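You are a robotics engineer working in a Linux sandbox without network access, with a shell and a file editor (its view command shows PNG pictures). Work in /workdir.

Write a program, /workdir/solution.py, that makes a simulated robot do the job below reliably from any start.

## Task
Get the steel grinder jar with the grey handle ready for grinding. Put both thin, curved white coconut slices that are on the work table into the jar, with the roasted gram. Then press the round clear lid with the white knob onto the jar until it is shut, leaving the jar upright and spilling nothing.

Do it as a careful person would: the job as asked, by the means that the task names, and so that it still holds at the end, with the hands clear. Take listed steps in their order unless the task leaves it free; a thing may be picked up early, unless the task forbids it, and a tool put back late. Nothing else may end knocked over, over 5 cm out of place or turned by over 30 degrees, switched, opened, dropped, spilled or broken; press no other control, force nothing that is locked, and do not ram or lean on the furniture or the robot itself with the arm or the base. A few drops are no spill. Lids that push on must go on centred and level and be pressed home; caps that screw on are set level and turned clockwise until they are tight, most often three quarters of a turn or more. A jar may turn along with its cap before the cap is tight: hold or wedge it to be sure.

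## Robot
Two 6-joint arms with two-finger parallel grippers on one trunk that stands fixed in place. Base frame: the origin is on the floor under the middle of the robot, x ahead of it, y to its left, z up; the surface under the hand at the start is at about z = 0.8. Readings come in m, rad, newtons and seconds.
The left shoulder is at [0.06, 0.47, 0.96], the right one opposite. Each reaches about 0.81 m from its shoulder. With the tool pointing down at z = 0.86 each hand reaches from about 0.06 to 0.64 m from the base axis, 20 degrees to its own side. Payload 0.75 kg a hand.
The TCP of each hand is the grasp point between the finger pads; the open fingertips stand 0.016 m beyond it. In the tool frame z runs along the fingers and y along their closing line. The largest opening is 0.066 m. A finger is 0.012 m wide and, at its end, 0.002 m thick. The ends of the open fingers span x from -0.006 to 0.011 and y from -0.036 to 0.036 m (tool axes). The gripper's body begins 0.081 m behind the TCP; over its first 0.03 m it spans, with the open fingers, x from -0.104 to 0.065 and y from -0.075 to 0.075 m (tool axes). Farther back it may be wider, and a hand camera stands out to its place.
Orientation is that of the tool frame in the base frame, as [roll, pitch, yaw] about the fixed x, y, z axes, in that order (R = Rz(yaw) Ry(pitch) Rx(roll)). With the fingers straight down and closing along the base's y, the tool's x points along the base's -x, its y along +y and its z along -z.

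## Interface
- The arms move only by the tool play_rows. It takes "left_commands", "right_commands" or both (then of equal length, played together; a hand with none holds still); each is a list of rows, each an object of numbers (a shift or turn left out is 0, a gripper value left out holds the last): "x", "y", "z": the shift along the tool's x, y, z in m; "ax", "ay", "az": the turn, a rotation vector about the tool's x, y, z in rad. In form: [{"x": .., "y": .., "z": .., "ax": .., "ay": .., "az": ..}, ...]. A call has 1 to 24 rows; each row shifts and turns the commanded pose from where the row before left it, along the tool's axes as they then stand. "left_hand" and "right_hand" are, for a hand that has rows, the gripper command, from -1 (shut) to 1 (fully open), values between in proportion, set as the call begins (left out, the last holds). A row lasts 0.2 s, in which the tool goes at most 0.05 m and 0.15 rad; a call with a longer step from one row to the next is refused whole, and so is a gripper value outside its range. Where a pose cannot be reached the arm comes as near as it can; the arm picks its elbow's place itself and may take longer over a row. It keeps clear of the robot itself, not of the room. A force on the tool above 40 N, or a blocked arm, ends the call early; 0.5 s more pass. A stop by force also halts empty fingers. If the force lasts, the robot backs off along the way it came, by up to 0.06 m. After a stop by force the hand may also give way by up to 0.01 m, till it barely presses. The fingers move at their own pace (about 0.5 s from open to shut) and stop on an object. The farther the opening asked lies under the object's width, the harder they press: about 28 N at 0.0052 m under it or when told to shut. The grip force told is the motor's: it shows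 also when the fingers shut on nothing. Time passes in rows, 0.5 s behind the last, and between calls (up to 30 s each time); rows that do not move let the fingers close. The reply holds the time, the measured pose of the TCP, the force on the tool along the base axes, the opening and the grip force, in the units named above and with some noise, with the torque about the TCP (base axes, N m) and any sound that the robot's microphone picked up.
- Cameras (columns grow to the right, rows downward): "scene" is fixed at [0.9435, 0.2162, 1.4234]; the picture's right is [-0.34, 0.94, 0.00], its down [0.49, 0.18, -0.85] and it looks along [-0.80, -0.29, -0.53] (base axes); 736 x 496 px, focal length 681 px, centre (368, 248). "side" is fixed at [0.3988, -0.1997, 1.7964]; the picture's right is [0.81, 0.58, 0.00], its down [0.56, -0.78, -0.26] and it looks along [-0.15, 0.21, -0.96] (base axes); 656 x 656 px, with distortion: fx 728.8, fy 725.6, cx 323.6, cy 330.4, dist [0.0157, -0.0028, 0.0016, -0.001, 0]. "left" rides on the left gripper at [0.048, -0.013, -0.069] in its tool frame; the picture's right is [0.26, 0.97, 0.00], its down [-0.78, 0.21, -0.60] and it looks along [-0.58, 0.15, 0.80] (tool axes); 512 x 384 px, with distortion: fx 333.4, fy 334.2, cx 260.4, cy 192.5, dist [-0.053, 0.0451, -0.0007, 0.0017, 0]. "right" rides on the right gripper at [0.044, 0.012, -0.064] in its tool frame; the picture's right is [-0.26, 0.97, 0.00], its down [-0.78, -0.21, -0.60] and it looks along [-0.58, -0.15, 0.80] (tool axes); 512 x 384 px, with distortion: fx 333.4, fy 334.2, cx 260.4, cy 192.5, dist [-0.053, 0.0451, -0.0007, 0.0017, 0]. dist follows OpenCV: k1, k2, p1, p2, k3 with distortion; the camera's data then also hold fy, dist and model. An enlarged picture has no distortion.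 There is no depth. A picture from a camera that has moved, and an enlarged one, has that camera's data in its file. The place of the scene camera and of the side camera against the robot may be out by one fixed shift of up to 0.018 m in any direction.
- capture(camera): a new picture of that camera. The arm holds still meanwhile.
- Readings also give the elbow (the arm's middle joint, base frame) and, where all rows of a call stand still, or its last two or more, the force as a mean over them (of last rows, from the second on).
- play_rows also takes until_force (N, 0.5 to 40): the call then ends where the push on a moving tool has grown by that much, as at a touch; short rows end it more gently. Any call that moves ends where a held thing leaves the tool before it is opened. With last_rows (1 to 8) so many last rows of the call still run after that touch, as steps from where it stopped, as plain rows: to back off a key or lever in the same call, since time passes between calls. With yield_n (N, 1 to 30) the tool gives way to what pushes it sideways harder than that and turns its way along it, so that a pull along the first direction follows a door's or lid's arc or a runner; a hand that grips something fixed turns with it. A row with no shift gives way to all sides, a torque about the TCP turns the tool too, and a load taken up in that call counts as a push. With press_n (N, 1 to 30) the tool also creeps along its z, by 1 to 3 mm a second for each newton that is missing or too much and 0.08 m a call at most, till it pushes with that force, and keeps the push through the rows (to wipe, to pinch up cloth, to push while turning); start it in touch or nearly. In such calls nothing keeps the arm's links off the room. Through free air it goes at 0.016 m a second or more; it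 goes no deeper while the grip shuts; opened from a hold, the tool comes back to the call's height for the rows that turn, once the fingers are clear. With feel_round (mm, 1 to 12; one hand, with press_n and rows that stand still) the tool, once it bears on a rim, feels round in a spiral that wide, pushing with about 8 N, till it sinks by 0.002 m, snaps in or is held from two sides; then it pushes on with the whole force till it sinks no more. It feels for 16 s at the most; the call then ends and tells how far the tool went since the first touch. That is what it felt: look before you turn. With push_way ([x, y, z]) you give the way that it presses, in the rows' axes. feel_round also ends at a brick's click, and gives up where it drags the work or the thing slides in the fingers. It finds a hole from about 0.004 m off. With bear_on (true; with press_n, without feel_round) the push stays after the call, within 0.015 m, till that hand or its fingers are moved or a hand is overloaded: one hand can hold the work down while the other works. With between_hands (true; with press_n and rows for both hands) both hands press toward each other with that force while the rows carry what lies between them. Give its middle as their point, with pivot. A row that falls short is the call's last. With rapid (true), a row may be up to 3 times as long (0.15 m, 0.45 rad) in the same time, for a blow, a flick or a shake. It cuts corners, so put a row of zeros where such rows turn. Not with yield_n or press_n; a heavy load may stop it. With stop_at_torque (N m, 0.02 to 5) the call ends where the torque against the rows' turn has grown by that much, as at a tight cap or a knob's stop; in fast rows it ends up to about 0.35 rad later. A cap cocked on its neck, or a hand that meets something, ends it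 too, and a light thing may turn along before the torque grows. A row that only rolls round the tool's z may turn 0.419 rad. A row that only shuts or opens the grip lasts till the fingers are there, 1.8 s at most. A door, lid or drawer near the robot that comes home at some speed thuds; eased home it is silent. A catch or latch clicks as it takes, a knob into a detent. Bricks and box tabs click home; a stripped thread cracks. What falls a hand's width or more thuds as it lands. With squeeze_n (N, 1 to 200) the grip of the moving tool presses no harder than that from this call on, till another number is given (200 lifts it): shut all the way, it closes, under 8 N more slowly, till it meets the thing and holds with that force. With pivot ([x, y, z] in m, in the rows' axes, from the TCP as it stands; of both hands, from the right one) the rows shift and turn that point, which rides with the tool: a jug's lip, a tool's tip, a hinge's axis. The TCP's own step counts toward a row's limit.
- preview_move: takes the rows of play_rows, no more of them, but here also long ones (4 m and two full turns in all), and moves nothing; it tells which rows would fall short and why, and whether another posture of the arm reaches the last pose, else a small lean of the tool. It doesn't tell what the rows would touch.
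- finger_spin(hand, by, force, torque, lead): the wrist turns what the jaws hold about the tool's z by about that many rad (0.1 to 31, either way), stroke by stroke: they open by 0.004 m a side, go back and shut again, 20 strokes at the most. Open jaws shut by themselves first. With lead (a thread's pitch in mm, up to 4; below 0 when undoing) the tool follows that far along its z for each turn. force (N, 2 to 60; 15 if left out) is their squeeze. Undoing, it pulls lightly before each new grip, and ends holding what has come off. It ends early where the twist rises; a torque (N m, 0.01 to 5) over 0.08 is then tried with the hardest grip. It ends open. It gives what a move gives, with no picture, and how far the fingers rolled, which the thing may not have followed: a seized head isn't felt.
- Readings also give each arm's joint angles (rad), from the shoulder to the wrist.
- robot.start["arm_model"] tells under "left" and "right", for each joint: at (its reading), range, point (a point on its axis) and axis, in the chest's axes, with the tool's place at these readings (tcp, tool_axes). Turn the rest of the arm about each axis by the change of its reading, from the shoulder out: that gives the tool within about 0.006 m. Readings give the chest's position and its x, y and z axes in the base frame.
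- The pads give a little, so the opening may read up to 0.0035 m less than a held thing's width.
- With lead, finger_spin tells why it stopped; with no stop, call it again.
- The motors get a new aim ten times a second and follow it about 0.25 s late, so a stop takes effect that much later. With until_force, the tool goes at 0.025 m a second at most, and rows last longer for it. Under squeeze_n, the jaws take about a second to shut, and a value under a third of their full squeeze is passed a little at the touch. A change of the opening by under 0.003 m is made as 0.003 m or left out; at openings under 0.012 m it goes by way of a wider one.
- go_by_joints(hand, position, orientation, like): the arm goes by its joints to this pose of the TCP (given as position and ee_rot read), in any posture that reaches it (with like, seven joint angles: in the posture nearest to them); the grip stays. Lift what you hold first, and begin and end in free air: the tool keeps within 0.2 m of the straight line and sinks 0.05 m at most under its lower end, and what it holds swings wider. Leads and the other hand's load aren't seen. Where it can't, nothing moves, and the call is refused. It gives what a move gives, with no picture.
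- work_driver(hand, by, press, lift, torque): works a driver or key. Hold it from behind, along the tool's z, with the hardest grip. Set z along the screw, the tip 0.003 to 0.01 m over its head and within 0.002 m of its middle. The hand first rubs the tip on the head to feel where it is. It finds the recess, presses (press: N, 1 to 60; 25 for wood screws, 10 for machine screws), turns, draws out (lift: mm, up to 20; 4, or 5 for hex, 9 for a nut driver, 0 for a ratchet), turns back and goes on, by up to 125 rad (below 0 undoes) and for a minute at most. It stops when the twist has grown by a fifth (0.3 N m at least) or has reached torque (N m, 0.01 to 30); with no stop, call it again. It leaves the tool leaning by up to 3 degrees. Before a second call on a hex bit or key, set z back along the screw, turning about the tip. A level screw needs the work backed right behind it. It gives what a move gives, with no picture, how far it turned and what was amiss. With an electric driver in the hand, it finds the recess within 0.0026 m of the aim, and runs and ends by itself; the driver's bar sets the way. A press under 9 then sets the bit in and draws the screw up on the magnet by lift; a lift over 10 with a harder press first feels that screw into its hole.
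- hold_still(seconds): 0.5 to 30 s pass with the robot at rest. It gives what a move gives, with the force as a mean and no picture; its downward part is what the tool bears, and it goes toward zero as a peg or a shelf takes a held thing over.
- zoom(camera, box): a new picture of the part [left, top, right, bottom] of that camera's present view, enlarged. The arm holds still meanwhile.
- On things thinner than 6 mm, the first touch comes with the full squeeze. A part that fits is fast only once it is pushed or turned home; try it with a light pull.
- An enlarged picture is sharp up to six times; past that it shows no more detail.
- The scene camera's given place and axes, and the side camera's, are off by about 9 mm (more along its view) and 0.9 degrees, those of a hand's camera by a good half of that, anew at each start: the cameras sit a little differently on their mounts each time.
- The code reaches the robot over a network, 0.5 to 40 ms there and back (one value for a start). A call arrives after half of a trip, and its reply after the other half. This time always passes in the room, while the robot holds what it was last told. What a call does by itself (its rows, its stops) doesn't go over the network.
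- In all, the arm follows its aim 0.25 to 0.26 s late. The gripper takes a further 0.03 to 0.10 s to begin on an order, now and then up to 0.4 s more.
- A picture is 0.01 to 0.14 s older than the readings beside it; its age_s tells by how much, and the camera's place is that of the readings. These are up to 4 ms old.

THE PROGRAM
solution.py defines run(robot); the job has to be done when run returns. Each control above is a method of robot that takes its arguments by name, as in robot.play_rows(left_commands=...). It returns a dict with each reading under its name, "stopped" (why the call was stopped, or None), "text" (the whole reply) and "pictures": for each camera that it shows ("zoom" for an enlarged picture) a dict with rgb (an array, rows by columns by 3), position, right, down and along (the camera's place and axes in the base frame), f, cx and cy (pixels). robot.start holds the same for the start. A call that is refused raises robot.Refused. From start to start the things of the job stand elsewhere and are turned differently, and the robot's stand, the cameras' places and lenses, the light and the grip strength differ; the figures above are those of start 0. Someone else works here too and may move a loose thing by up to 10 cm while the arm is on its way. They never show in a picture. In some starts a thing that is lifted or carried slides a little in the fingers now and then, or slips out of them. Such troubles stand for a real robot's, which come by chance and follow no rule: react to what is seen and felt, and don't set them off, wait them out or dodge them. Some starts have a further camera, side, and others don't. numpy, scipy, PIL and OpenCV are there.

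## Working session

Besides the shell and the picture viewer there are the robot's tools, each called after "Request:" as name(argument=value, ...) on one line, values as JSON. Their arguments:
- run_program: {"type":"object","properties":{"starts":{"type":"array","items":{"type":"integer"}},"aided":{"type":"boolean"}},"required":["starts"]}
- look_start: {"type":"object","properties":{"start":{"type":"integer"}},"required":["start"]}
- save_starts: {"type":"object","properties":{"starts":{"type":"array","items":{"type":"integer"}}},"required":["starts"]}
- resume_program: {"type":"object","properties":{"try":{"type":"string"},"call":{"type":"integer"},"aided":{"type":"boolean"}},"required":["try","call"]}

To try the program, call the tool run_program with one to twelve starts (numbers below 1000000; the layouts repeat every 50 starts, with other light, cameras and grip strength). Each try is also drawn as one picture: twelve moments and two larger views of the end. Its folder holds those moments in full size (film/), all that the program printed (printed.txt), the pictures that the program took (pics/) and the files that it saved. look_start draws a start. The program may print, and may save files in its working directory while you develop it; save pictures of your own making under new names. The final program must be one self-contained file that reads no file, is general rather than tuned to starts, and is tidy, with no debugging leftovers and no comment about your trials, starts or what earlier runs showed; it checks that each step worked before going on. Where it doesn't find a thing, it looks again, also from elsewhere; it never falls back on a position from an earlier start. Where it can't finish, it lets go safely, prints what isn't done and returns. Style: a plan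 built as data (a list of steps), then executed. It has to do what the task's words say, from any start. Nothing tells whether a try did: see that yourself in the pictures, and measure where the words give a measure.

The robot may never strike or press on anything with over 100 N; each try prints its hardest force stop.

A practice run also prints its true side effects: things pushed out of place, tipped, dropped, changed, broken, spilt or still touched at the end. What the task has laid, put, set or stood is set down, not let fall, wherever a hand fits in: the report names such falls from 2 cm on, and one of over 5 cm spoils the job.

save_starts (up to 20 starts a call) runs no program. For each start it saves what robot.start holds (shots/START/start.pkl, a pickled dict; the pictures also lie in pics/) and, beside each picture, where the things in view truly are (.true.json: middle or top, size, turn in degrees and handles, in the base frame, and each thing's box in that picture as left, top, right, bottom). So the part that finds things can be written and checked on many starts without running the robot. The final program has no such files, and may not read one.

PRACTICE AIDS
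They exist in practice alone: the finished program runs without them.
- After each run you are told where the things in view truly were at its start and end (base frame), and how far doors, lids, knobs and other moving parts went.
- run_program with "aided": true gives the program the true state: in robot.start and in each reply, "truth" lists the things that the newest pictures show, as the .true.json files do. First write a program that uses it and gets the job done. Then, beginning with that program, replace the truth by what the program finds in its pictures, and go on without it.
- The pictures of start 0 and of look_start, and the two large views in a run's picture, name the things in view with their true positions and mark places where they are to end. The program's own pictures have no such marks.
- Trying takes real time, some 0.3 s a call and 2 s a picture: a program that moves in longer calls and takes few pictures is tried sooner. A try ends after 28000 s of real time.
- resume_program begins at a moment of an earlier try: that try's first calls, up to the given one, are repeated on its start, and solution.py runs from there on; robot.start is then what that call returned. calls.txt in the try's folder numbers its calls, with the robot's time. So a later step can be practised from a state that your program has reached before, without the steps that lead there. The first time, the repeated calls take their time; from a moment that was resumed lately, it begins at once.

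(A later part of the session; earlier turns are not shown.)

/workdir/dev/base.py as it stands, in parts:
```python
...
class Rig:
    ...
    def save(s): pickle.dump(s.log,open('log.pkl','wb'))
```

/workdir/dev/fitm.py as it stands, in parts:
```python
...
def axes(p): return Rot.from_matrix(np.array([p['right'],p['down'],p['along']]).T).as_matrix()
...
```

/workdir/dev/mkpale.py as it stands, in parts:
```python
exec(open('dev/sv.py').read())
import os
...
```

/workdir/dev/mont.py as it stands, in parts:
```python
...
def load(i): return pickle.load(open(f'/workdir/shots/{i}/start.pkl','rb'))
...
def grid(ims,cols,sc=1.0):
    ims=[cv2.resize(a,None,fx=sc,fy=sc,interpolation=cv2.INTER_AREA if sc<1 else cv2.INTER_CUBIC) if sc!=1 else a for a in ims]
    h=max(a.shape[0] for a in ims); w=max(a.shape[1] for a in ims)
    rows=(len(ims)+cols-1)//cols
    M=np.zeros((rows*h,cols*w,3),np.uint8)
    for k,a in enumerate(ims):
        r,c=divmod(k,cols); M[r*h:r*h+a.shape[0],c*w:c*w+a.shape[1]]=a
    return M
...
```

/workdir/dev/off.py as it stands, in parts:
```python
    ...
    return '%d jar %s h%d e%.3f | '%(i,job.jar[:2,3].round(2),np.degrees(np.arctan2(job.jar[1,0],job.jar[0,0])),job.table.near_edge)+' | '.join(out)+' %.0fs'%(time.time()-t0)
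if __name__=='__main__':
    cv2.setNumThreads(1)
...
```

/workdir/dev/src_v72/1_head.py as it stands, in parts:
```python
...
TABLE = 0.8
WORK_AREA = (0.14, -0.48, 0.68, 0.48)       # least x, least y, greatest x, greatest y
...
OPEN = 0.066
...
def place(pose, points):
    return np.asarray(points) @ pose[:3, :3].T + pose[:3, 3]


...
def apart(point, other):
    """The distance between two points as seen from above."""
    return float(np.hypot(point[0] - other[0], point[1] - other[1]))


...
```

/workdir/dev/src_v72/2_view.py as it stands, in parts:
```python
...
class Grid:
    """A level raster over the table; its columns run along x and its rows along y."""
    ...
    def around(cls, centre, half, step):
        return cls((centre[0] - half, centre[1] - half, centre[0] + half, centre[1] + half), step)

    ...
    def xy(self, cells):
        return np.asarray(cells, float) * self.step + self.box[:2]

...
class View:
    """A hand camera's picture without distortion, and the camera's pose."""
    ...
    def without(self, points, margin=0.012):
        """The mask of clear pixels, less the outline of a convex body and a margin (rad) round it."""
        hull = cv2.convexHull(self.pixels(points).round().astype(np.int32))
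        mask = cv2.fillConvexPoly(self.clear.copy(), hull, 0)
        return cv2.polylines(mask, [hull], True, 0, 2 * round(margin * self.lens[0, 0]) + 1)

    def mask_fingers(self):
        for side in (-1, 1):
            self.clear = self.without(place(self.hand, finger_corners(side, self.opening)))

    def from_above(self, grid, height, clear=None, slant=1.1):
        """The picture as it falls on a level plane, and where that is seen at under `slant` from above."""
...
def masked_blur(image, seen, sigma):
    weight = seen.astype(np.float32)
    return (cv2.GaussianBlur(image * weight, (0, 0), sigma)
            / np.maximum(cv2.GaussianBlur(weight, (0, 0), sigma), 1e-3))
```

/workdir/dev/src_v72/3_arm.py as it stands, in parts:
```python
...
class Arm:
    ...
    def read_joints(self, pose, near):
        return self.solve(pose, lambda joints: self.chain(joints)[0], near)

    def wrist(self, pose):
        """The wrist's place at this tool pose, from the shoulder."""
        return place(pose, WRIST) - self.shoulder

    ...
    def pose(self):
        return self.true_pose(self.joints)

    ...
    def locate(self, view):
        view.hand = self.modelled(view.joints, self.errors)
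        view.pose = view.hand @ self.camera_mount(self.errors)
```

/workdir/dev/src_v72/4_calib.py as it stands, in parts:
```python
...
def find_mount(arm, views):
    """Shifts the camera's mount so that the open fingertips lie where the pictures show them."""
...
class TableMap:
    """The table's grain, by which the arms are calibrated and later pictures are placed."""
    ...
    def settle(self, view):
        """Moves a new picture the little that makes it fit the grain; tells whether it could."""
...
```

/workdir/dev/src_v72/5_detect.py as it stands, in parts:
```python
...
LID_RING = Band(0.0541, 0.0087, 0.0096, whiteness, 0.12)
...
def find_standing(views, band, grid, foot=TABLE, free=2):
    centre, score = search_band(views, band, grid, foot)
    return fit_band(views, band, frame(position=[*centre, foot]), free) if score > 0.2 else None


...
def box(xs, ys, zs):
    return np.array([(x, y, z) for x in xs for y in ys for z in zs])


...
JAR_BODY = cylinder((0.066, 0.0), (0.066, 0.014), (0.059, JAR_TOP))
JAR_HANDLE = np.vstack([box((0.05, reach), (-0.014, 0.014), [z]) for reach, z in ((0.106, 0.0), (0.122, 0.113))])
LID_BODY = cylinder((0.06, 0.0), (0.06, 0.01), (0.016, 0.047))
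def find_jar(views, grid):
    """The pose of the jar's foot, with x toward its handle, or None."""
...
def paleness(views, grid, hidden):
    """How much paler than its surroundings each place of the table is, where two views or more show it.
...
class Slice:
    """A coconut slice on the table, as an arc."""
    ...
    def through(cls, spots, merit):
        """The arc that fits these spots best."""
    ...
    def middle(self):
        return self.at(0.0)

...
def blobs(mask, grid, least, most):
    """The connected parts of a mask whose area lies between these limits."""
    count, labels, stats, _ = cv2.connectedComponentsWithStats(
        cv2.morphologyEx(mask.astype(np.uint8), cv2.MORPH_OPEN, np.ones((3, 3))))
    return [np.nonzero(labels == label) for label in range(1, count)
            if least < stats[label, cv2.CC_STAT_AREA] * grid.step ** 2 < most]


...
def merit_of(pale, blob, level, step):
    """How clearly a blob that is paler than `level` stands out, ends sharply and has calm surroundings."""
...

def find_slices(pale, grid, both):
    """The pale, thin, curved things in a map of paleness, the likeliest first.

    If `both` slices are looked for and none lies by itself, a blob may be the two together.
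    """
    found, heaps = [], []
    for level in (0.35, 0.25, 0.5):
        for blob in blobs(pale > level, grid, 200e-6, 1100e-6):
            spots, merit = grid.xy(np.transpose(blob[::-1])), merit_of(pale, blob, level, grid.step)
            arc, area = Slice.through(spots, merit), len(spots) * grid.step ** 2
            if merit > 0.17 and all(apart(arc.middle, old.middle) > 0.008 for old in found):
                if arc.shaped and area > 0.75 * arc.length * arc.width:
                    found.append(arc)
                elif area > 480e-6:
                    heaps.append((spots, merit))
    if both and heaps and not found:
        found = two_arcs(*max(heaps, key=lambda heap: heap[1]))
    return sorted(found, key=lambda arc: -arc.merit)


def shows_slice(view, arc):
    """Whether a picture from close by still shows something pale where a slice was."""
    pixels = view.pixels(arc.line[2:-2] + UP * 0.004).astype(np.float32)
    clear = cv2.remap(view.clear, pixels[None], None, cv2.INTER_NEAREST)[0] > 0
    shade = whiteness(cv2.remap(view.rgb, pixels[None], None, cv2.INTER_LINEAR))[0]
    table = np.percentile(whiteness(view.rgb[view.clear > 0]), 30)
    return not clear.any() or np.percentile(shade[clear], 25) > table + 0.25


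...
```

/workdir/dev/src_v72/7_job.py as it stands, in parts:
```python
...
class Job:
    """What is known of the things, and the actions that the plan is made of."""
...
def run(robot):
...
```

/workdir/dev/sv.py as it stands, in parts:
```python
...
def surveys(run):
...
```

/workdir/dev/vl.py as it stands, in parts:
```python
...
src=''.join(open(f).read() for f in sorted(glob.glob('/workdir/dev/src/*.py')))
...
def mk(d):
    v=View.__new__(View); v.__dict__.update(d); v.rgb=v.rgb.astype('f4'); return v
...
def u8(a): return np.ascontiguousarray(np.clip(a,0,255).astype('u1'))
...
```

```bash
cd /workdir; dev/build.sh; grep "survey\|truth\|trouble" runs/088_start116/log.txt | cut -c1-200; cat dev/vl.py; sed -n 1,79p dev/src/2_view.py
```

```text
 266.5 #0       truth coconut slice0.052 [ 0.507 -0.118  0.803] 34 80.0
 266.5 #0       truth coconut slice0.043 [0.292 0.065 0.861] 29 -18.0
 266.5 #0       truth grinder jar lid [0.39  0.2   0.823] 0 -90.0
 266.5 #0       truth jar spindle [0.281 0.054 0.831] None None
import sys,glob,pickle; sys.path.insert(0,'/workdir/dev')
src=''.join(open(f).read() for f in sorted(glob.glob('/workdir/dev/src/*.py')))
exec(compile(src,'src','exec'))
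from mont import grid as mgrid, save, truth
np.set_printoptions(linewidth=200,suppress=True,precision=4)
def mk(d):
    v=View.__new__(View); v.__dict__.update(d); v.rgb=v.rgb.astype('f4'); return v
def loadv(run):
    D=pickle.load(open(f'/workdir/runs/{run}/views.pkl','rb'))
    return [mk(d) for d in D['survey']],[mk(d) for d in D['extra']],D['truth']
def u8(a): return np.ascontiguousarray(np.clip(a,0,255).astype('u1'))
def draw(im,v,pts,col=(255,0,0),sc=1):
    for u in v.pixels(pts):
        if abs(u).max()<5000: cv2.circle(im,tuple(np.round((u+0.5)*sc-0.5).astype(int).tolist()),0,col,-1)
def circ(c,r,z,n=120): return direction(np.linspace(0,2*np.pi,n,endpoint=False))*r+[c[0],c[1],z]
# ---------------------------------------------------------------------------------- pictures

@dataclass
class Grid:
    """A level raster over the table; its columns run along x and its rows along y."""
    box: tuple
    step: float

    @classmethod
    def around(cls, centre, half, step):
        return cls((centre[0] - half, centre[1] - half, centre[0] + half, centre[1] + half), step)

    @property
    def size(self):
        return tuple(round((self.box[i + 2] - self.box[i]) / self.step) + 1 for i in (0, 1))

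    def xy(self, cells):
        return np.asarray(cells, float) * self.step + self.box[:2]

    def points(self):
        return self.xy(np.stack(np.meshgrid(*map(np.arange, self.size)), -1))


class View:
    """A hand camera's picture without distortion, and the camera's pose."""

    def __init__(self, picture, opening):
        self.lens = np.array([[picture["f"], 0, picture["cx"]],
                              [0, picture.get("fy", picture["f"]), picture["cy"]], [0, 0, 1.0]])
        height, width = picture["rgb"].shape[:2]
        bend = np.array(picture.get("dist", np.zeros(5)), float)
        maps = cv2.initUndistortRectifyMap(self.lens, bend, None, self.lens, (width, height), cv2.CV_32F)
        self.rgb = cv2.remap(picture["rgb"], *maps, cv2.INTER_CUBIC, borderMode=cv2.BORDER_REPLICATE)
        self.rgb = self.rgb.astype(np.float32)
        self.clear = np.zeros((height, width), np.uint8)
        self.clear[2:-2, 2:-2] = 1
        axes = np.array([picture["right"], picture["down"], picture["along"]]).T
        self.pose = frame(turn(turn_of(axes)), picture["position"])
        self.opening = opening
        self.joints = None
        self.hand = None

    def pixels(self, points):
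        local = (np.asarray(points) - self.pose[:3, 3]) @ self.pose[:3, :3]
        return local[..., :2] / np.maximum(local[..., 2:], 0.005) * self.lens.diagonal()[:2] + self.lens[:2, 2]

    def rays(self, pixels):
        """The rays through these pixels, in the camera's axes."""
        return np.c_[(pixels - self.lens[:2, 2]) / self.lens.diagonal()[:2], np.ones(len(pixels))]

    def without(self, points, margin=0.012):
        """The mask of clear pixels, less the outline of a convex body and a margin (rad) round it."""
        hull = cv2.convexHull(self.pixels(points).round().astype(np.int32))
        mask = cv2.fillConvexPoly(self.clear.copy(), hull, 0)
        return cv2.polylines(mask, [hull], True, 0, 2 * round(margin * self.lens[0, 0]) + 1)

    def mask_fingers(self):
        for side in (-1, 1):
            self.clear = self.without(place(self.hand, finger_corners(side, self.opening)))

    def from_above(self, grid, height, clear=None, slant=1.1):
        """The picture as it falls on a level plane, and where that is seen at under `slant` from above."""
        corner = np.r_[grid.box[:2], height] - self.pose[:3, 3]
        warp = self.lens @ self.pose[:3, :3].T @ np.c_[np.eye(3)[:, :2] * grid.step, corner]
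        blur = 0.4 * grid.step * self.lens[0, 0] / (self.pose[2, 3] - height)
        rgb = cv2.GaussianBlur(self.rgb, (0, 0), blur) if blur > 0.6 else self.rgb
        rgb = cv2.warpPerspective(rgb, warp, grid.size, flags=cv2.INTER_LINEAR | cv2.WARP_INVERSE_MAP)
        seen = cv2.warpPerspective(self.clear if clear is None else clear, warp, grid.size,
                                   flags=cv2.INTER_NEAREST | cv2.WARP_INVERSE_MAP)
        offset = np.linalg.norm(grid.points() - self.pose[:2, 3], axis=-1)
        return rgb, (seen > 0) & (offset < np.tan(slant) * (self.pose[2, 3] - height))


def masked_blur(image, seen, sigma):
    weight = seen.astype(np.float32)
    return (cv2.GaussianBlur(image * weight, (0, 0), sigma)
            / np.maximum(cv2.GaussianBlur(weight, (0, 0), sigma), 1e-3))
```

Request:
save_starts(starts=[116])

```text
shots/116: start.pkl, pics/000_scene.true.json, pics/000_right.true.json, pics/000_left.true.json, pics/000_side.true.json
```

```bash
cd /workdir; cat runs/087_start116/pics/007_left.json 2>/dev/null || cat $(ls runs/087_start116/pics/*left.json | sed -n 2p); echo; cat dev/src/4_calib.py | sed -n 60,157p; ls runs/087_start116/pics/*.png | xargs -n1 basename | sort -n | head -60 | tr '\n' ' '
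```

```text
{"position": [0.1654, 0.2681, 1.1784], "right": [0.0081, 0.9992, 0.0389], "down": [0.9031, -0.024, 0.4288], "along": [0.4294, 0.0317, -0.9026], "f": 333.4, "cx": 260.4, "cy": 192.5, "fy": 334.2, "dist": [-0.053, 0.0451, -0.0007, 0.0017, 0], "model": "radial", "age_s": 0.053}

def match_grain(spots, looks, other_spots, other_looks, radius):
    """The index pairs of marks that look alike and lie within `radius` of each other."""
    if min(len(spots), len(other_spots)) < 12:
        return np.zeros((2, 0), int)
    near = cKDTree(spots).sparse_distance_matrix(cKDTree(other_spots), radius, output_type="ndarray")
    likeness = np.zeros((len(spots), len(other_spots)), np.float32)
    likeness[near["i"], near["j"]] = (looks @ other_looks.T)[near["i"], near["j"]] / 512 ** 2
    first = np.flatnonzero(likeness.max(1) > 0.85)
    second = likeness[first].argmax(1)
    if len(first) < 12:
        return np.zeros((2, 0), int)
    agree = cv2.findHomography(spots[first] * 1000, other_spots[second] * 1000, cv2.RANSAC, 1.5)[1].ravel() > 0
    return np.array([first, second])[:, agree & (agree.sum() >= 20)]


class TableMap:
    """The table's grain, by which the arms are calibrated and later pictures are placed."""

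    WOBBLE = np.repeat([0.001, 0.0015], 3)      # of a single picture about the arm's model
    NOISE = 0.0006

    def __init__(self, shots):
        """Fits the errors of the arms so that all `shots`, (arm, view) each, agree on the grain."""
        grains = [Grain.of(view) for _, view in shots]
        spots = [on_table(view.pose, grain.rays)[0] for (_, view), grain in zip(shots, grains)]
        links = []
        for i in range(len(shots)):
            for j in range(i):
                pairs = match_grain(spots[i], grains[i].looks, spots[j], grains[j].looks, 0.08)
                pairs = pairs[:, ::pairs.shape[1] // 80 + 1]
                if pairs.size:
                    links.append(((i, grains[i].rays[pairs[0]]), (j, grains[j].rays[pairs[1]])))
        self.adjust(shots, links)
        self.spots = np.vstack([on_table(view.pose, grain.rays)[0] for (_, view), grain in zip(shots, grains)])
        self.looks = np.vstack([grain.looks for grain in grains])
        shared = np.vstack([on_table(shots[i][1].pose, rays)[0] for (i, rays), _ in links])
        self.near_edge = np.percentile(shared[:, 0], 0.5)

    def adjust(self, shots, links):
        arms = list(dict.fromkeys(arm for arm, _ in shots))
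        each = len(Arm.ERROR_SPREAD)
        spread = np.r_[np.tile(Arm.ERROR_SPREAD, len(arms)), np.tile(self.WOBBLE, len(shots))]
        values = np.zeros(len(spread))
        for tolerance in (100, 30, 10, 4, 2, 2, 2, None):
            slopes = []
            for index, (arm, view) in enumerate(shots):
                own = each * arms.index(arm) + np.arange(each)
                wobble = each * len(arms) + 6 * index + np.arange(6)
                arm.errors = values[own]
                arm.locate(view)
                slope = np.zeros((6, len(values)))
                for column, errors in zip(own, arm.errors + 1e-5 * np.eye(each)):
                    camera = arm.modelled(view.joints, errors) @ arm.camera_mount(errors)
                    slope[:, column] = gap(view.pose, camera) / 1e-5
                slope[:, wobble] = np.eye(6)
                slopes.append(slope)
                self.shift(view, values[wobble])
            if tolerance is None:
                break
            normal, pull = np.diag(spread ** -2), -values / spread ** 2
            for (i, rays), (j, other_rays) in links:
                here, by_here = on_table(shots[i][1].pose, rays)
                there, by_there = on_table(shots[j][1].pose, other_rays)
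                miss = (here - there) / self.NOISE
                weight = np.repeat(1 / (1 + (miss ** 2).sum(1) / tolerance ** 2), 2)
                local = np.concatenate([by_here, -by_there], 2).reshape(-1, 12) / self.NOISE
                both = np.vstack([slopes[i], slopes[j]])
                normal += both.T @ (local.T * weight @ local) @ both
                pull -= both.T @ (local.T @ (weight * miss.ravel()))
            values = values + np.linalg.solve(normal, pull)

    @staticmethod
    def shift(view, change):
        motion = nudge(change, view.pose[:3, 3].copy())
        view.pose, view.hand = motion @ view.pose, motion @ view.hand

    def settle(self, view):
        """Moves a new picture the little that makes it fit the grain; tells whether it could."""
        grain = Grain.of(view)
        spots = on_table(view.pose, grain.rays)[0]
        if len(spots) < 12:
            return False
        near = np.flatnonzero(cKDTree(spots).query(self.spots, distance_upper_bound=0.01)[0] < 0.01)
        first, second = match_grain(spots, grain.looks, self.spots[near], self.looks[near], 0.01)
        if not len(first):
            return False
        noise = self.NOISE * max(1.0, np.sqrt(len(first) / 80))

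        def misses(change):
            camera = nudge(change, view.pose[:3, 3]) @ view.pose
            miss = on_table(camera, grain.rays[first])[0] - self.spots[near[second]]
            return np.r_[miss.ravel() / noise, change / (1.5 * self.WOBBLE)]

        self.shift(view, least_squares(misses, np.zeros(6), x_scale=self.WOBBLE).x)
        return True


000_left.png 000_right.png 000_scene.png 000_side.png 007_left.png 009_left.png 013_left.png 016_left.png 019_left.png 025_left.png 033_right.png 035_right.png 039_right.png 042_right.png 045_right.png 051_right.png 058_left.png 063_right.png 064_zoom.png 067_right.png 084_right.png 085_zoom.png 113_left.png 118_right.png 119_zoom.png 120_zoom.png 123_left.png 128_right.png 129_zoom.png 132_right.png 176_left.png 178_left.png 181_left.png 184_left.png 186_left.png 191_left.png 197_right.png 199_right.png 202_right.png 204_right.png 208_right.png 212_right.png 218_right.png 223_left.png 224_zoom.png 225_zoom.png 232_left.png 235_left.png 238_left.png 240_left.png 242_left.png 247_left.png 254_right.png 256_right.png 259_right.png 261_right.png 263_right.png 268_right.png 274_right.png 278_left.png 
```

```bash
cd /workdir; cat > dev/rp.py <<'EOF'
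# offline surveys of an unaided run, from its pictures: rebuild(run) -> job, [(views)]
exec(open('dev/vl.py').read())
import json,os
from PIL import Image
def rebuild(run,start,limit=99):
    class R: Refused=RuntimeError
    R.start=pickle.load(open(f'shots/{start}/start.pkl','rb')); job=Job(R)
    fs=sorted(glob.glob(f'runs/{run}/pics/*.png'),key=lambda p:int(os.path.basename(p).split('_')[0]))
    fs=[f for f in fs if not os.path.basename(f).startswith('000')]; kinds=''.join(f.split('_')[-1][0] for f in fs)
    def view(f):
        arm=job.arms[f.endswith('right.png')]; p=json.load(open(f[:-3]+'json')); p['rgb']=np.array(Image.open(f).convert('RGB'))
        v=View(p,OPEN); hand=v.pose@np.linalg.inv(arm.told_mount); w=arm.wrist(hand)
        j=arm.read_joints(hand,np.array([np.arctan2(w[1],w[0])*arm.axes[0,2],0.2,1.3,0,1.5,0])); j[5]=(j[5]+np.pi)%(2*np.pi)-np.pi
        v.joints=j; arm.locate(v); return arm,v
    import re; out=[]
    for m in list(re.finditer('llllllrrrrrr',kinds))[:limit]:
        shots=[view(f) for f in fs[m.start():m.end()]]
        if job.table is None:
            for arm in job.arms: find_mount(arm,[v for a,v in shots if a is arm])
            for a,v in shots: a.locate(v); v.mask_fingers()
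            job.table=TableMap(shots)
        else:
            for a,v in shots: v.mask_fingers(); job.table.settle(v)
        out.append([v for _,v in shots])
    return job,out
def pale_of(views):
    area=Grid(WORK_AREA,0.002); jar,lid=find_jar(views,area),find_standing(views,LID_RING,area)
    hidden=place(jar,JAR_BODY),place(jar,JAR_HANDLE),place(lid,LID_BODY); g=Grid(WORK_AREA,0.001)
    return paleness(views,g,hidden),g,jar,lid
EOF
cat > /tmp/t.py <<'EOF'
exec(open('dev/rp.py').read())
job,S=rebuild('087_start116',116,5); ims=[]; keep=[]
for k,views in enumerate(S):
    pale,g,jar,lid=pale_of(views); c=np.array([.507,-.118]) if k else np.array([.51,-.063]); keep.append(pale)
    print(k,[(a.middle[:2].round(3),round(a.merit,2)) for a in find_slices(pale,g,False)])
    for level in (.35,.25,.5):
        for b in blobs(pale>level,g,50e-6,5000e-6):
            sp=g.xy(np.transpose(b[::-1]))
            if apart(sp.mean(0),c)<.03:
                a=Slice.through(sp,merit_of(pale,b,level,g.step)); print('   ',level,len(sp),'R %.0f L %.0f W %.1f merit %.2f med %.2f'%(a.radius*1e3,a.length*1e3,a.width*1e3,a.merit,np.median(pale[b])),a.shaped,len(sp)*1e-6/a.length/a.width)
    a,b=np.round((c-g.box[:2])/g.step).astype(int); ims.append(cv2.resize(u8(np.dstack([pale[b-50:b+50,a-50:a+50]*300]*3)),(250,250)))
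    row=[]
    for v in views:
        rgb,seen=v.from_above(Grid.around(c,.05,.0004),TABLE+.004)
        if seen[100:150,100:150].any(): row.append(u8(rgb*(0.5+0.5*seen[...,None]))[:250,:250])
    ims+=(row+[ims[-1]*0]*5)[:5]
save('dev/a.png',mgrid(ims,6)); pickle.dump(keep,open('/tmp/p116.pkl','wb'))
EOF
python3 /tmp/t.py
```

```text
0 [(array([ 0.252, -0.188]), 0.4), (array([ 0.503, -0.063]), 0.2)]
    0.35 153 R 14 L 23 W 6.7 merit 0.19 med 0.46 False 0.9974905568743825
    0.35 114 R 37 L 18 W 6.3 merit 0.11 med 0.40 False 0.9903538433012037
    0.25 414 R 39 L 57 W 8.5 merit 0.20 med 0.39 True 0.8519770301426058
1 []
    0.35 97 R 9 L 18 W 5.7 merit 0.10 med 0.40 False 0.9498899079630106
    0.25 337 R 37 L 54 W 7.5 merit 0.12 med 0.34 True 0.8274564708634288
2 []
    0.35 94 R 8 L 17 W 5.7 merit 0.12 med 0.41 False 0.9603848235637283
    0.25 342 R 37 L 55 W 7.5 merit 0.13 med 0.35 True 0.8320902841975073
3 []
    0.35 91 R 8 L 15 W 6.2 merit 0.13 med 0.41 False 0.9544601345650521
    0.25 316 R 36 L 57 W 7.3 merit 0.13 med 0.34 True 0.7631059066374292
4 []
    0.35 97 R 10 L 18 W 5.7 merit 0.14 med 0.41 False 0.9415126022782616
    0.35 56 R 1324 L 14 W 3.8 merit 0.01 med 0.39 False 1.0314366112706614
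    0.25 346 R 38 L 54 W 7.7 merit 0.14 med 0.35 True 0.8362303618237716
```

View /workdir/dev/a.png

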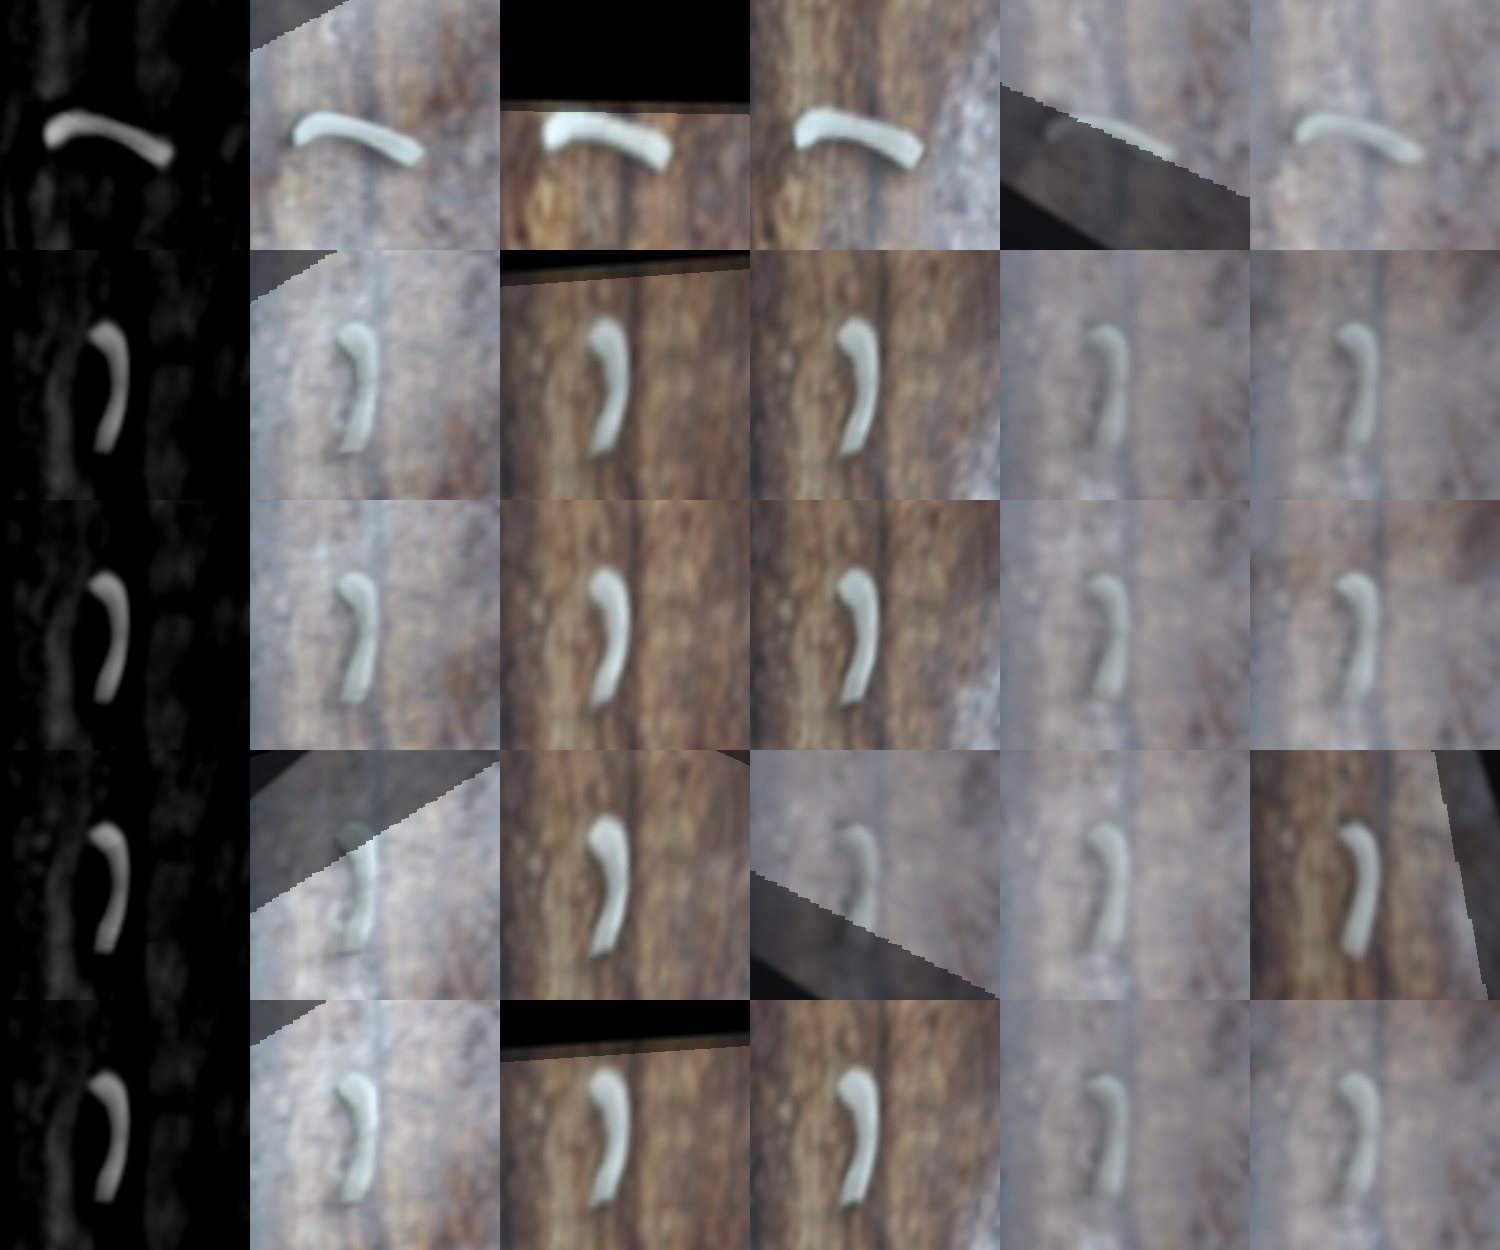

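```bash
cd /workdir
grep -n -A3 "^def whiteness\|^def blueness" solution.py; ls shots | tr '\n' ' '; echo; ls -d runs/0[4-9]*/views.pkl runs/03[6-9]*/views.pkl 2>/dev/null | xargs du -m | awk '$1>3{printf "%s:%s ",$2,$1}' | sed 's#runs/##g; s#/views.pkl##g'; df -h /workdir | tail -1; free -m | head -2; nproc; ls -d runs/05[24]* runs/072* | tr '\n' ' '
```

```text
610:def whiteness(rgb):
611-    return np.log(rgb[..., 1] + rgb[..., 2] + 20)
612-
613-
614:def blueness(rgb):
615-    return np.log((rgb[..., 2] + 12) / (rgb[..., 0] + 12))
616-
617-
0 1 10 11 116 12 13 14 15 16 17 18 19 2 20 21 22 23 24 25 26 27 28 29 3 4 5 6 7 8 9 
036_start10:37 036_start12:54 036_start16:52 036_start19:39 036_start20:49 036_start21:51 036_start24:49 036_start9:40 037_start14:64 037_start15:38 037_start17:85 037_start2:61 037_start22:49 037_start23:37 037_start25:105 037_start27:118 037_start29:39 037_start5:81 038_start14:55 038_start2:66 038_start25:64 038_start27:71 038_start5:55 038_start9:59 039_start14:32 039_start27:31 039_start5:31 039_start9:31 040_start14:55 040_start27:61 040_start5:76 040_start9:79 041_start20:11 041_start23:11 041_start27:11 041_start9:11 042_start12:11 042_start20:11 042_start27:11 042_start9:11 043_start10:58 043_start12:66 043_start2:36 043_start20:40 043_start24:40 043_start27:70 045_start12:52 045_start20:52 045_start24:52 045_start27:37 046_start0:49 046_start1:277 046_start14:119 046_start16:58 046_start19:226 046_start24:46 046_start27:214 046_start4:118 047_start1:48 047_start19:36 047_start25:127 047_start27:49 047_start5:36 047_start9:36 049_start16:48 049_start2:60 049_start21:49 049_start24:46 049_start25:99 049_start28:46 049_start4:46 050_start0:175 050_start12:284 050_start23:132 050_start26:214 050_start3:147 050_start6:139 051_start10:66 051_start12:223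 051_start26:154 051_start5:64 051_start7:62 051_start8:93 079_start2:61 079_start21:52 079_start24:51 079_start26:60 079_start30:115 079_start37:81 079_start43:75 079_start44:54 /dev/vda        252G   21G   61G  26% /
               total        used        free      shared  buff/cache   available
Mem:            3984         366        3423          13         456        3617
2
runs/052_start30 runs/052_start31 runs/052_start32 runs/052_start33 runs/052_start34 runs/052_start35 runs/054_start36 runs/054_start37 runs/054_start38 runs/054_start39 runs/054_start40 runs/054_start41 runs/072_start42 runs/072_start43 runs/072_start44 runs/072_start45 runs/072_start46 runs/072_start47 runs/072_start48 runs/072_start49 
```

Request:
save_starts(starts=[30,31,32,33,34,35,36,37,38,39,40,41,42,43,44,45,46,47,48,49])

```text
shots/30: start.pkl, pics/000_scene.true.json, pics/000_right.true.json, pics/000_left.true.json, pics/000_side.true.json
shots/31: start.pkl, pics/000_scene.true.json, pics/000_right.true.json, pics/000_left.true.json, pics/000_side.true.json
shots/32: start.pkl, pics/000_scene.true.json, pics/000_right.true.json, pics/000_left.true.json, pics/000_side.true.json
shots/33: start.pkl, pics/000_scene.true.json, pics/000_right.true.json, pics/000_left.true.json, pics/000_side.true.json
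shots/34: start.pkl, pics/000_scene.true.json, pics/000_right.true.json, pics/000_left.true.json, pics/000_side.true.json
shots/35: start.pkl, pics/000_scene.true.json, pics/000_right.true.json, pics/000_left.true.json, pics/000_side.true.json
shots/36: start.pkl, pics/000_scene.true.json, pics/000_right.true.json, pics/000_left.true.json, pics/000_side.true.json
shots/37: start.pkl, pics/000_scene.true.json, pics/000_right.true.json, pics/000_left.true.json, pics/000_side.true.json
shots/38: start.pkl, pics/000_scene.true.json, pics/000_right.true.json, pics/000_left.true.json, pics/000_side.true.json
shots/39: start.pkl, pics/000_scene.true.json, pics/000_right.true.json, pics/000_left.true.json, pics/000_side.true.json
shots/40: start.pkl, pics/000_scene.true.json, pics/000_right.true.json, pics/000_left.true.json, pics/000_side.true.json
shots/41: start.pkl, pics/000_scene.true.json, pics/000_right.true.json, pics/000_left.true.json, pics/000_side.true.json
shots/42: start.pkl, pics/000_scene.true.json, pics/000_right.true.json, pics/000_left.true.json, pics/000_side.true.json
shots/43: start.pkl, pics/000_scene.true.json, pics/000_right.true.json, pics/000_left.true.json, pics/000_side.true.json
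shots/44: start.pkl, pics/000_scene.true.json, pics/000_right.true.json, pics/000_left.true.json, pics/000_side.true.json
shots/45: start.pkl, pics/000_scene.true.json, pics/000_right.true.json, pics/000_left.true.json, pics/000_side.true.json
shots/46: start.pkl, pics/000_scene.true.json, pics/000_right.true.json, pics/000_left.true.json, pics/000_side.true.json
shots/47: start.pkl, pics/000_scene.true.json, pics/000_right.true.json, pics/000_left.true.json, pics/000_side.true.json
shots/48: start.pkl, pics/000_scene.true.json, pics/000_right.true.json, pics/000_left.true.json, pics/000_side.true.json
shots/49: start.pkl, pics/000_scene.true.json, pics/000_right.true.json, pics/000_left.true.json, pics/000_side.true.json
```

Request:
save_starts(starts=[100,101,102,103,104,105,106,107,108,109,110,111,112,113,114,115,117,118,119,120])

```text
shots/100: start.pkl, pics/000_scene.true.json, pics/000_right.true.json, pics/000_left.true.json, pics/000_side.true.json
shots/101: start.pkl, pics/000_scene.true.json, pics/000_right.true.json, pics/000_left.true.json, pics/000_side.true.json
shots/102: start.pkl, pics/000_scene.true.json, pics/000_right.true.json, pics/000_left.true.json, pics/000_side.true.json
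shots/103: start.pkl, pics/000_scene.true.json, pics/000_right.true.json, pics/000_left.true.json, pics/000_side.true.json
shots/104: start.pkl, pics/000_scene.true.json, pics/000_right.true.json, pics/000_left.true.json, pics/000_side.true.json
shots/105: start.pkl, pics/000_scene.true.json, pics/000_right.true.json, pics/000_left.true.json, pics/000_side.true.json
shots/106: start.pkl, pics/000_scene.true.json, pics/000_right.true.json, pics/000_left.true.json, pics/000_side.true.json
shots/107: start.pkl, pics/000_scene.true.json, pics/000_right.true.json, pics/000_left.true.json, pics/000_side.true.json
shots/108: start.pkl, pics/000_scene.true.json, pics/000_right.true.json, pics/000_left.true.json, pics/000_side.true.json
shots/109: start.pkl, pics/000_scene.true.json, pics/000_right.true.json, pics/000_left.true.json, pics/000_side.true.json
shots/110: start.pkl, pics/000_scene.true.json, pics/000_right.true.json, pics/000_left.true.json, pics/000_side.true.json
shots/111: start.pkl, pics/000_scene.true.json, pics/000_right.true.json, pics/000_left.true.json, pics/000_side.true.json
shots/112: start.pkl, pics/000_scene.true.json, pics/000_right.true.json, pics/000_left.true.json, pics/000_side.true.json
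shots/113: start.pkl, pics/000_scene.true.json, pics/000_right.true.json, pics/000_left.true.json, pics/000_side.true.json
shots/114: start.pkl, pics/000_scene.true.json, pics/000_right.true.json, pics/000_left.true.json, pics/000_side.true.json
shots/115: start.pkl, pics/000_scene.true.json, pics/000_right.true.json, pics/000_left.true.json, pics/000_side.true.json
shots/117: start.pkl, pics/000_scene.true.json, pics/000_right.true.json, pics/000_left.true.json, pics/000_side.true.json
shots/118: start.pkl, pics/000_scene.true.json, pics/000_right.true.json, pics/000_left.true.json, pics/000_side.true.json
shots/119: start.pkl, pics/000_scene.true.json, pics/000_right.true.json, pics/000_left.true.json, pics/000_side.true.json
shots/120: start.pkl, pics/000_scene.true.json, pics/000_right.true.json, pics/000_left.true.json, pics/000_side.true.json
```

Request:
save_starts(starts=[121,122,123])

```text
shots/121: start.pkl, pics/000_scene.true.json, pics/000_right.true.json, pics/000_left.true.json, pics/000_side.true.json
shots/122: start.pkl, pics/000_scene.true.json, pics/000_right.true.json, pics/000_left.true.json, pics/000_side.true.json
shots/123: start.pkl, pics/000_scene.true.json, pics/000_right.true.json, pics/000_left.true.json, pics/000_side.true.json
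```

```bash
cd /workdir; mkdir -p dev/corpus; cat > dev/mkc.py <<'EOF'
# corpus of surveys: dev/corpus/RUN_k.pkl = dict(views, jar, lid, truth)
exec(open('dev/rp.py').read()); exec(open('dev/sv.py').read().split('\n',1)[1])
from multiprocessing import Pool
def dump(run,k,views,jar,lid,tr):
    pickle.dump(dict(views=[dict(v.__dict__,rgb=v.rgb.astype('u1')) for v in views],jar=jar,lid=lid,truth=tr),open(f'dev/corpus/{run}_{k}.pkl','wb'))
def work(run):
    try:
        if os.path.exists(f'runs/{run}/views.pkl'):
            S=surveys(run); n=0
            for k,(views,jar,lid,tr) in enumerate(S):
                if tr and n<5 and lid[2,3]<.85: n+=1; dump(run,k,views,jar,lid,[c for c,_ in tr.values() if .795<c[2]<.83 and c[0]>.14])
            return run,n
        start=int(run.split('start')[1]); job,S=rebuild(run,start,4 if start==116 else 1)
        tr={}
        for f in glob.glob(f'shots/{start}/pics/*.true.json'):
            D=json.load(open(f)); D=D if isinstance(D,list) else [v for v in D.values() if isinstance(v,list)][0]
            for t in D:
                if t['name']=='coconut slice': tr[tuple(t['centre'])]=np.array(t['centre'])
        for k,views in enumerate(S):
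            area=Grid(WORK_AREA,0.002)
            dump(run,k,views,find_jar(views,area),find_standing(views,LID_RING,area),[np.array([.507,-.118,.803])] if k else list(tr.values()))
        return run,len(S),len(tr)
    except Exception as e: return run,repr(e)
if __name__=='__main__':
    cv2.setNumThreads(1)
    runs=sys.argv[1:] or [os.path.basename(p) for pat in ('052','054','072','081','084','087','036','037','046','047','049','050','051','079') for p in sorted(glob.glob(f'runs/{pat}_*'))]
    with Pool(2,maxtasksperchild=4) as p: print([r for r in p.imap(work,runs)])
EOF
time OMP_NUM_THREADS=1 OPENBLAS_NUM_THREADS=1 python3 dev/mkc.py 2>&1 | tail -3 | sed 's/_start/_/g' | cut -c1-2500; ls dev/corpus | wc -l; du -sh dev/corpus
```

```text
[('052_30', 1, 2), ('052_31', 1, 2), ('052_32', 1, 2), ('052_33', 1, 2), ('052_34', 1, 2), ('052_35', 1, 2), ('054_36', 1, 2), ('054_37', 1, 2), ('054_38', 1, 2), ('054_39', 1, 2), ('054_40', 1, 2), ('054_41', 1, 2), ('072_42', 1, 2), ('072_43', 1, 2), ('072_44', 1, 2), ('072_45', 1, 2), ('072_46', 1, 2), ('072_47', 1, 2), ('072_48', 1, 2), ('072_49', 1, 2), ('081_100', 1, 2), ('081_101', 1, 2), ('081_102', 1, 2), ('081_103', 1, 2), ('081_104', 1, 2), ('081_105', 1, 2), ('081_106', 1, 2), ('081_107', 1, 2), ('084_108', 1, 2), ('084_109', 1, 2), ('084_110', 1, 2), ('084_111', 1, 2), ('084_112', 1, 2), ('084_113', 1, 2), ('084_114', 1, 2), ('084_115', 1, 2), ('087_116', 4, 2), ('087_117', 1, 2), ('087_118', 1, 2), ('087_119', 1, 2), ('087_120', 1, 2), ('087_121', 1, 2), ('087_122', 1, 2), ('087_123', 1, 2), ('036_10', 0), ('036_12', 1), ('036_16', 1), ('036_19', 0), ('036_20', 0), ('036_21', 1), ('036_24', 1), ('036_9', 0), ('037_14', 3), ('037_15', 1), ('037_17', 4), ('037_2', 3), ('037_22', 2), ('037_23', 1), ('037_25', 5), ('037_27',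 5), ('037_29', 1), ('037_5', 4), ('046_0', 2), ('046_1', 5), ('046_14', 5), ('046_16', 2), ('046_19', 5), ('046_24', 2), ('046_27', 5), ('046_4', 5), ('046_5', 1, 2), ('046_9', 1, 2), ('047_1', 2), ('047_19', 1), ('047_25', 5), ('047_27', 1), ('047_5', 1), ('047_9', 1), ('049_16', 2), ('049_2', 3), ('049_21', 2), ('049_24', 2), ('049_25', 5), ('049_28', 2), ('049_4', 2), ('050_0', 5), ('050_12', 5), ('050_23', 5), ('050_26', 5), ('050_3', 5), ('050_6', 5), ('051_10', 2), ('051_12', 5), ('051_26', 5), ('051_5', 3), ('051_7', 3), ('051_8', 5), ('079_2', 2), ('079_21', 2), ('079_24', 2), ('079_26', 3), ('079_30', 5), ('079_37', 4), ('079_43', 4), ('079_44', 2)]
219
2.0G	dev/corpus
real	2m19.169s
user	4m7.505s
sys	0m9.700s
```

```bash
cd /workdir; cat > dev/tg.py <<'EOF'
exec(open('dev/vl.py').read())
from multiprocessing import Pool
import os
G=Grid(WORK_AREA,0.001)
def layers(views,grid,hidden):
    for view in views:
        clear=view.clear
        for body in hidden: clear=clear&view.without(body,0.006)
        rgb,seen=view.from_above(grid,TABLE+0.004,clear)
        if seen.any():
            out=[]
            for f in (whiteness,blueness):
                shade=cv2.GaussianBlur(f(rgb),(0,0),0.0008/grid.step)
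                shade=np.where(seen,shade,masked_blur(shade,seen,0.008/grid.step))
                coarse=cv2.resize(shade,None,fx=grid.step/0.003,fy=grid.step/0.003,interpolation=cv2.INTER_AREA)
                out+=[shade,cv2.resize(ndimage.median_filter(coarse,13),grid.size)]
            yield (seen,*out)
rel=lambda a,seen:(a-np.median(a[seen])).clip(-.5,1.5)
VAR={'old':lambda s,w,b:np.exp(-3*rel(w,s)),
     'b4':lambda s,w,b:np.exp(-4*b.clip(-.8,.2)),'b7':lambda s,w,b:np.exp(-7*b.clip(-.8,.2)),'b10':lambda s,w,b:np.exp(-10*b.clip(-.8,.2)),
     'b7c':lambda s,w,b:np.exp(-7*b.clip(-.4,.2)),
     'b4w2':lambda s,w,b:np.exp(-4*b.clip(-.8,.2)-2*rel(w,s)),'b6w3':lambda s,w,b:np.exp(-6*b.clip(-.8,.2)-3*rel(w,s))}
src2=src[src.index('def find_slices'):src.index('def shows_slice')].replace('0.17','0.0'); exec(src2)
def work(f):
    D=pickle.load(open(f,'rb')); views=[mk(d) for d in D['views']]
    L=list(layers(views,G,(place(D['jar'],JAR_BODY),place(D['jar'],JAR_HANDLE),place(D['lid'],LID_BODY)))); count=sum(l[0].astype(int) for l in L); out={}
    for name,fn in VAR.items():
        W=[s*fn(s,w,b) for s,_,w,_,b in L]
        pale=(count>1)*sum(k*(l[1]-l[2]) for k,l in zip(W,L))/np.maximum(sum(W),1e-6)
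        F=find_slices(pale,G,False)
        tp=[max([(a.merit,a.radius,a.length,a.width,*a.middle[:2]) for a in F if apart(a.middle,c)<.02],default=(-1,0,0,0,*c[:2])) for c in D['truth']]
        fp=[(a.merit,*a.middle[:2]) for a in F if all(apart(a.middle,c)>=.024 for c in D['truth'])]
        out[name]=tp,fp
    return os.path.basename(f)[:-4].replace('_start','_'),out
if __name__=='__main__':
    cv2.setNumThreads(1)
    with Pool(2) as p: R=p.map(work,sorted(glob.glob('dev/corpus/*.pkl')),4)
    pickle.dump(R,open('/tmp/tg.pkl','wb'))
    for name in VAR:
        tp=np.array([t[0] for _,o in R for t in o[name][0]]); fp=np.sort([t[0] for _,o in R for t in o[name][1]])[::-1]
        print(name,'n',len(tp),'none',(tp<0).sum(),'low',np.sort(tp[tp>=0])[:10].round(2),'p5/25/50',np.percentile(tp,[5,25,50]).round(2),'| FP',len(fp),fp[:8].round(2))
EOF
time OMP_NUM_THREADS=1 OPENBLAS_NUM_THREADS=1 timeout 570 python3 dev/tg.py 2>&1 | tail -12
```

```text
old n 367 none 6 low [0.12 0.13 0.13 0.18 0.19 0.2  0.21 0.21 0.21 0.22] p5/25/50 [0.23 0.37 0.46] | FP 36 [0.61 0.53 0.52 0.41 0.4  0.36 0.27 0.25]
b4 n 367 none 6 low [0.16 0.16 0.17 0.2  0.22 0.22 0.23 0.24 0.24 0.24] p5/25/50 [0.25 0.36 0.46] | FP 34 [0.61 0.53 0.52 0.42 0.4  0.35 0.28 0.23]
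b7 n 367 none 6 low [0.17 0.17 0.18 0.24 0.24 0.24 0.24 0.26 0.26 0.26] p5/25/50 [0.27 0.38 0.48] | FP 55 [0.62 0.54 0.51 0.48 0.4  0.4  0.38 0.33]
b10 n 367 none 5 low [0.18 0.18 0.19 0.24 0.25 0.25 0.26 0.27 0.27 0.27] p5/25/50 [0.31 0.39 0.49] | FP 65 [0.62 0.55 0.51 0.51 0.41 0.4  0.39 0.38]
b7c n 367 none 6 low [0.17 0.17 0.18 0.24 0.24 0.24 0.24 0.26 0.26 0.26] p5/25/50 [0.27 0.38 0.48] | FP 57 [0.62 0.54 0.51 0.48 0.4  0.4  0.38 0.33]
b4w2 n 367 none 5 low [0.16 0.16 0.17 0.21 0.22 0.23 0.23 0.24 0.24 0.25] p5/25/50 [0.26 0.38 0.48] | FP 52 [0.62 0.54 0.52 0.47 0.42 0.41 0.38 0.32]
b6w3 n 367 none 5 low [0.17 0.17 0.18 0.22 0.24 0.24 0.24 0.24 0.25 0.25] p5/25/50 [0.28 0.39 0.49] | FP 63 [0.63 0.56 0.53 0.5  0.48 0.42 0.4  0.4 ]
real	5m53.164s
user	11m6.487s
sys	0m25.874s
```

```bash
cd /workdir; python3 - <<'EOF'
import pickle,numpy as np
np.set_printoptions(suppress=True,precision=3)
R=pickle.load(open('/tmp/tg.pkl','rb'))
for name in ('old','b7'):
    print(name,'miss',[(r,np.round(t[4:],3).tolist()) for r,o in R for t in o[name][0] if t[0]<0])
    fp=sorted([(round(t[0],2),r,np.round(t[1:],3).tolist()) for r,o in R for t in o[name][1]])[::-1]
    print([f for f in fp if f[0]>.07])
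d=np.array([np.array(a)-np.array(b) for r,o in R for a,b in zip(o['b7'][0],o['old'][0]) if a[0]>0 and b[0]>0]); print(np.percentile(d,[1,50,99],axis=0))
EOF
```

```text
old miss [('036_16_0', [0.444, -0.142]), ('036_24_0', [0.275, -0.184]), ('050_12_2', [0.401, 0.006]), ('051_12_2', [0.394, 0.011]), ('051_12_4', [0.394, 0.011]), ('054_41_0', [0.492, -0.132])]
[(0.61, '036_12_0', [0.334, -0.125]), (0.53, '036_21_0', [0.319, -0.134]), (0.52, '036_24_0', [0.272, -0.154]), (0.41, '036_16_0', [0.253, -0.188]), (0.4, '036_21_0', [0.411, -0.07]), (0.36, '036_12_0', [0.449, -0.178]), (0.27, '049_4_1', [0.632, -0.141]), (0.25, '036_16_0', [0.503, -0.063]), (0.24, '046_4_4', [0.632, -0.142]), (0.2, '049_21_0', [0.539, -0.339]), (0.17, '087_119_0', [0.547, -0.338]), (0.13, '046_0_1', [0.33, -0.066]), (0.11, '079_30_4', [0.557, -0.437]), (0.11, '079_30_3', [0.554, -0.438]), (0.11, '037_25_2', [0.541, -0.343]), (0.09, '087_116_2', [0.63, -0.141]), (0.09, '081_105_0', [0.594, -0.338])]
b7 miss [('036_16_0', [0.444, -0.142]), ('036_24_0', [0.275, -0.184]), ('050_12_2', [0.401, 0.006]), ('051_12_2', [0.394, 0.011]), ('051_12_4', [0.394, 0.011]), ('054_41_0', [0.492, -0.132])]
[(0.62, '036_12_0', [0.334, -0.125]), (0.54, '036_21_0', [0.319, -0.134]), (0.51, '036_24_0', [0.273, -0.154]), (0.48, '036_21_0', [0.411, -0.071]), (0.4, '051_7_1', [0.555, -0.441]), (0.4, '036_16_0', [0.253, -0.188]), (0.38, '036_12_0', [0.449, -0.178]), (0.33, '051_7_2', [0.563, -0.439]), (0.29, '079_30_3', [0.555, -0.439]), (0.29, '079_30_2', [0.557, -0.438]), (0.29, '037_2_2', [0.555, -0.436]), (0.29, '036_16_0', [0.503, -0.063]), (0.28, '079_30_1', [0.558, -0.438]), (0.27, '049_2_2', [0.553, -0.437]), (0.26, '079_30_4', [0.558, -0.438]), (0.25, '037_2_1', [0.556, -0.436]), (0.24, '037_17_1', [0.542, -0.396]),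 (0.19, '051_10_0', [0.542, -0.383]), (0.18, '049_21_0', [0.537, -0.34]), (0.17, '037_17_3', [0.541, -0.397]), (0.14, '050_3_1', [0.592, -0.385]), (0.14, '049_28_1', [0.537, -0.389]), (0.14, '049_21_1', [0.535, -0.341]), (0.13, '079_21_0', [0.535, -0.34]), (0.12, '084_110_0', [0.542, -0.388]), (0.12, '046_4_2', [0.541, -0.389]), (0.1, '050_3_3', [0.589, -0.386]), (0.1, '046_4_0', [0.539, -0.389]), (0.1, '036_21_0', [0.536, -0.34]), (0.09, '037_5_0', [0.583, -0.345]), (0.09, '036_16_0', [0.54, -0.388]), (0.08, '081_100_0', [0.538, -0.394]), (0.08, '050_12_1', [0.54, -0.342]), (0.08, '049_25_1', [0.532, -0.346]), (0.08, '047_25_2', [0.533, -0.345])]
[[-0.043 -0.015 -0.001 -0.    -0.002 -0.001]
 [ 0.018  0.     0.     0.     0.    -0.   ]
 [ 0.095  0.005  0.003  0.001  0.001  0.001]]
```

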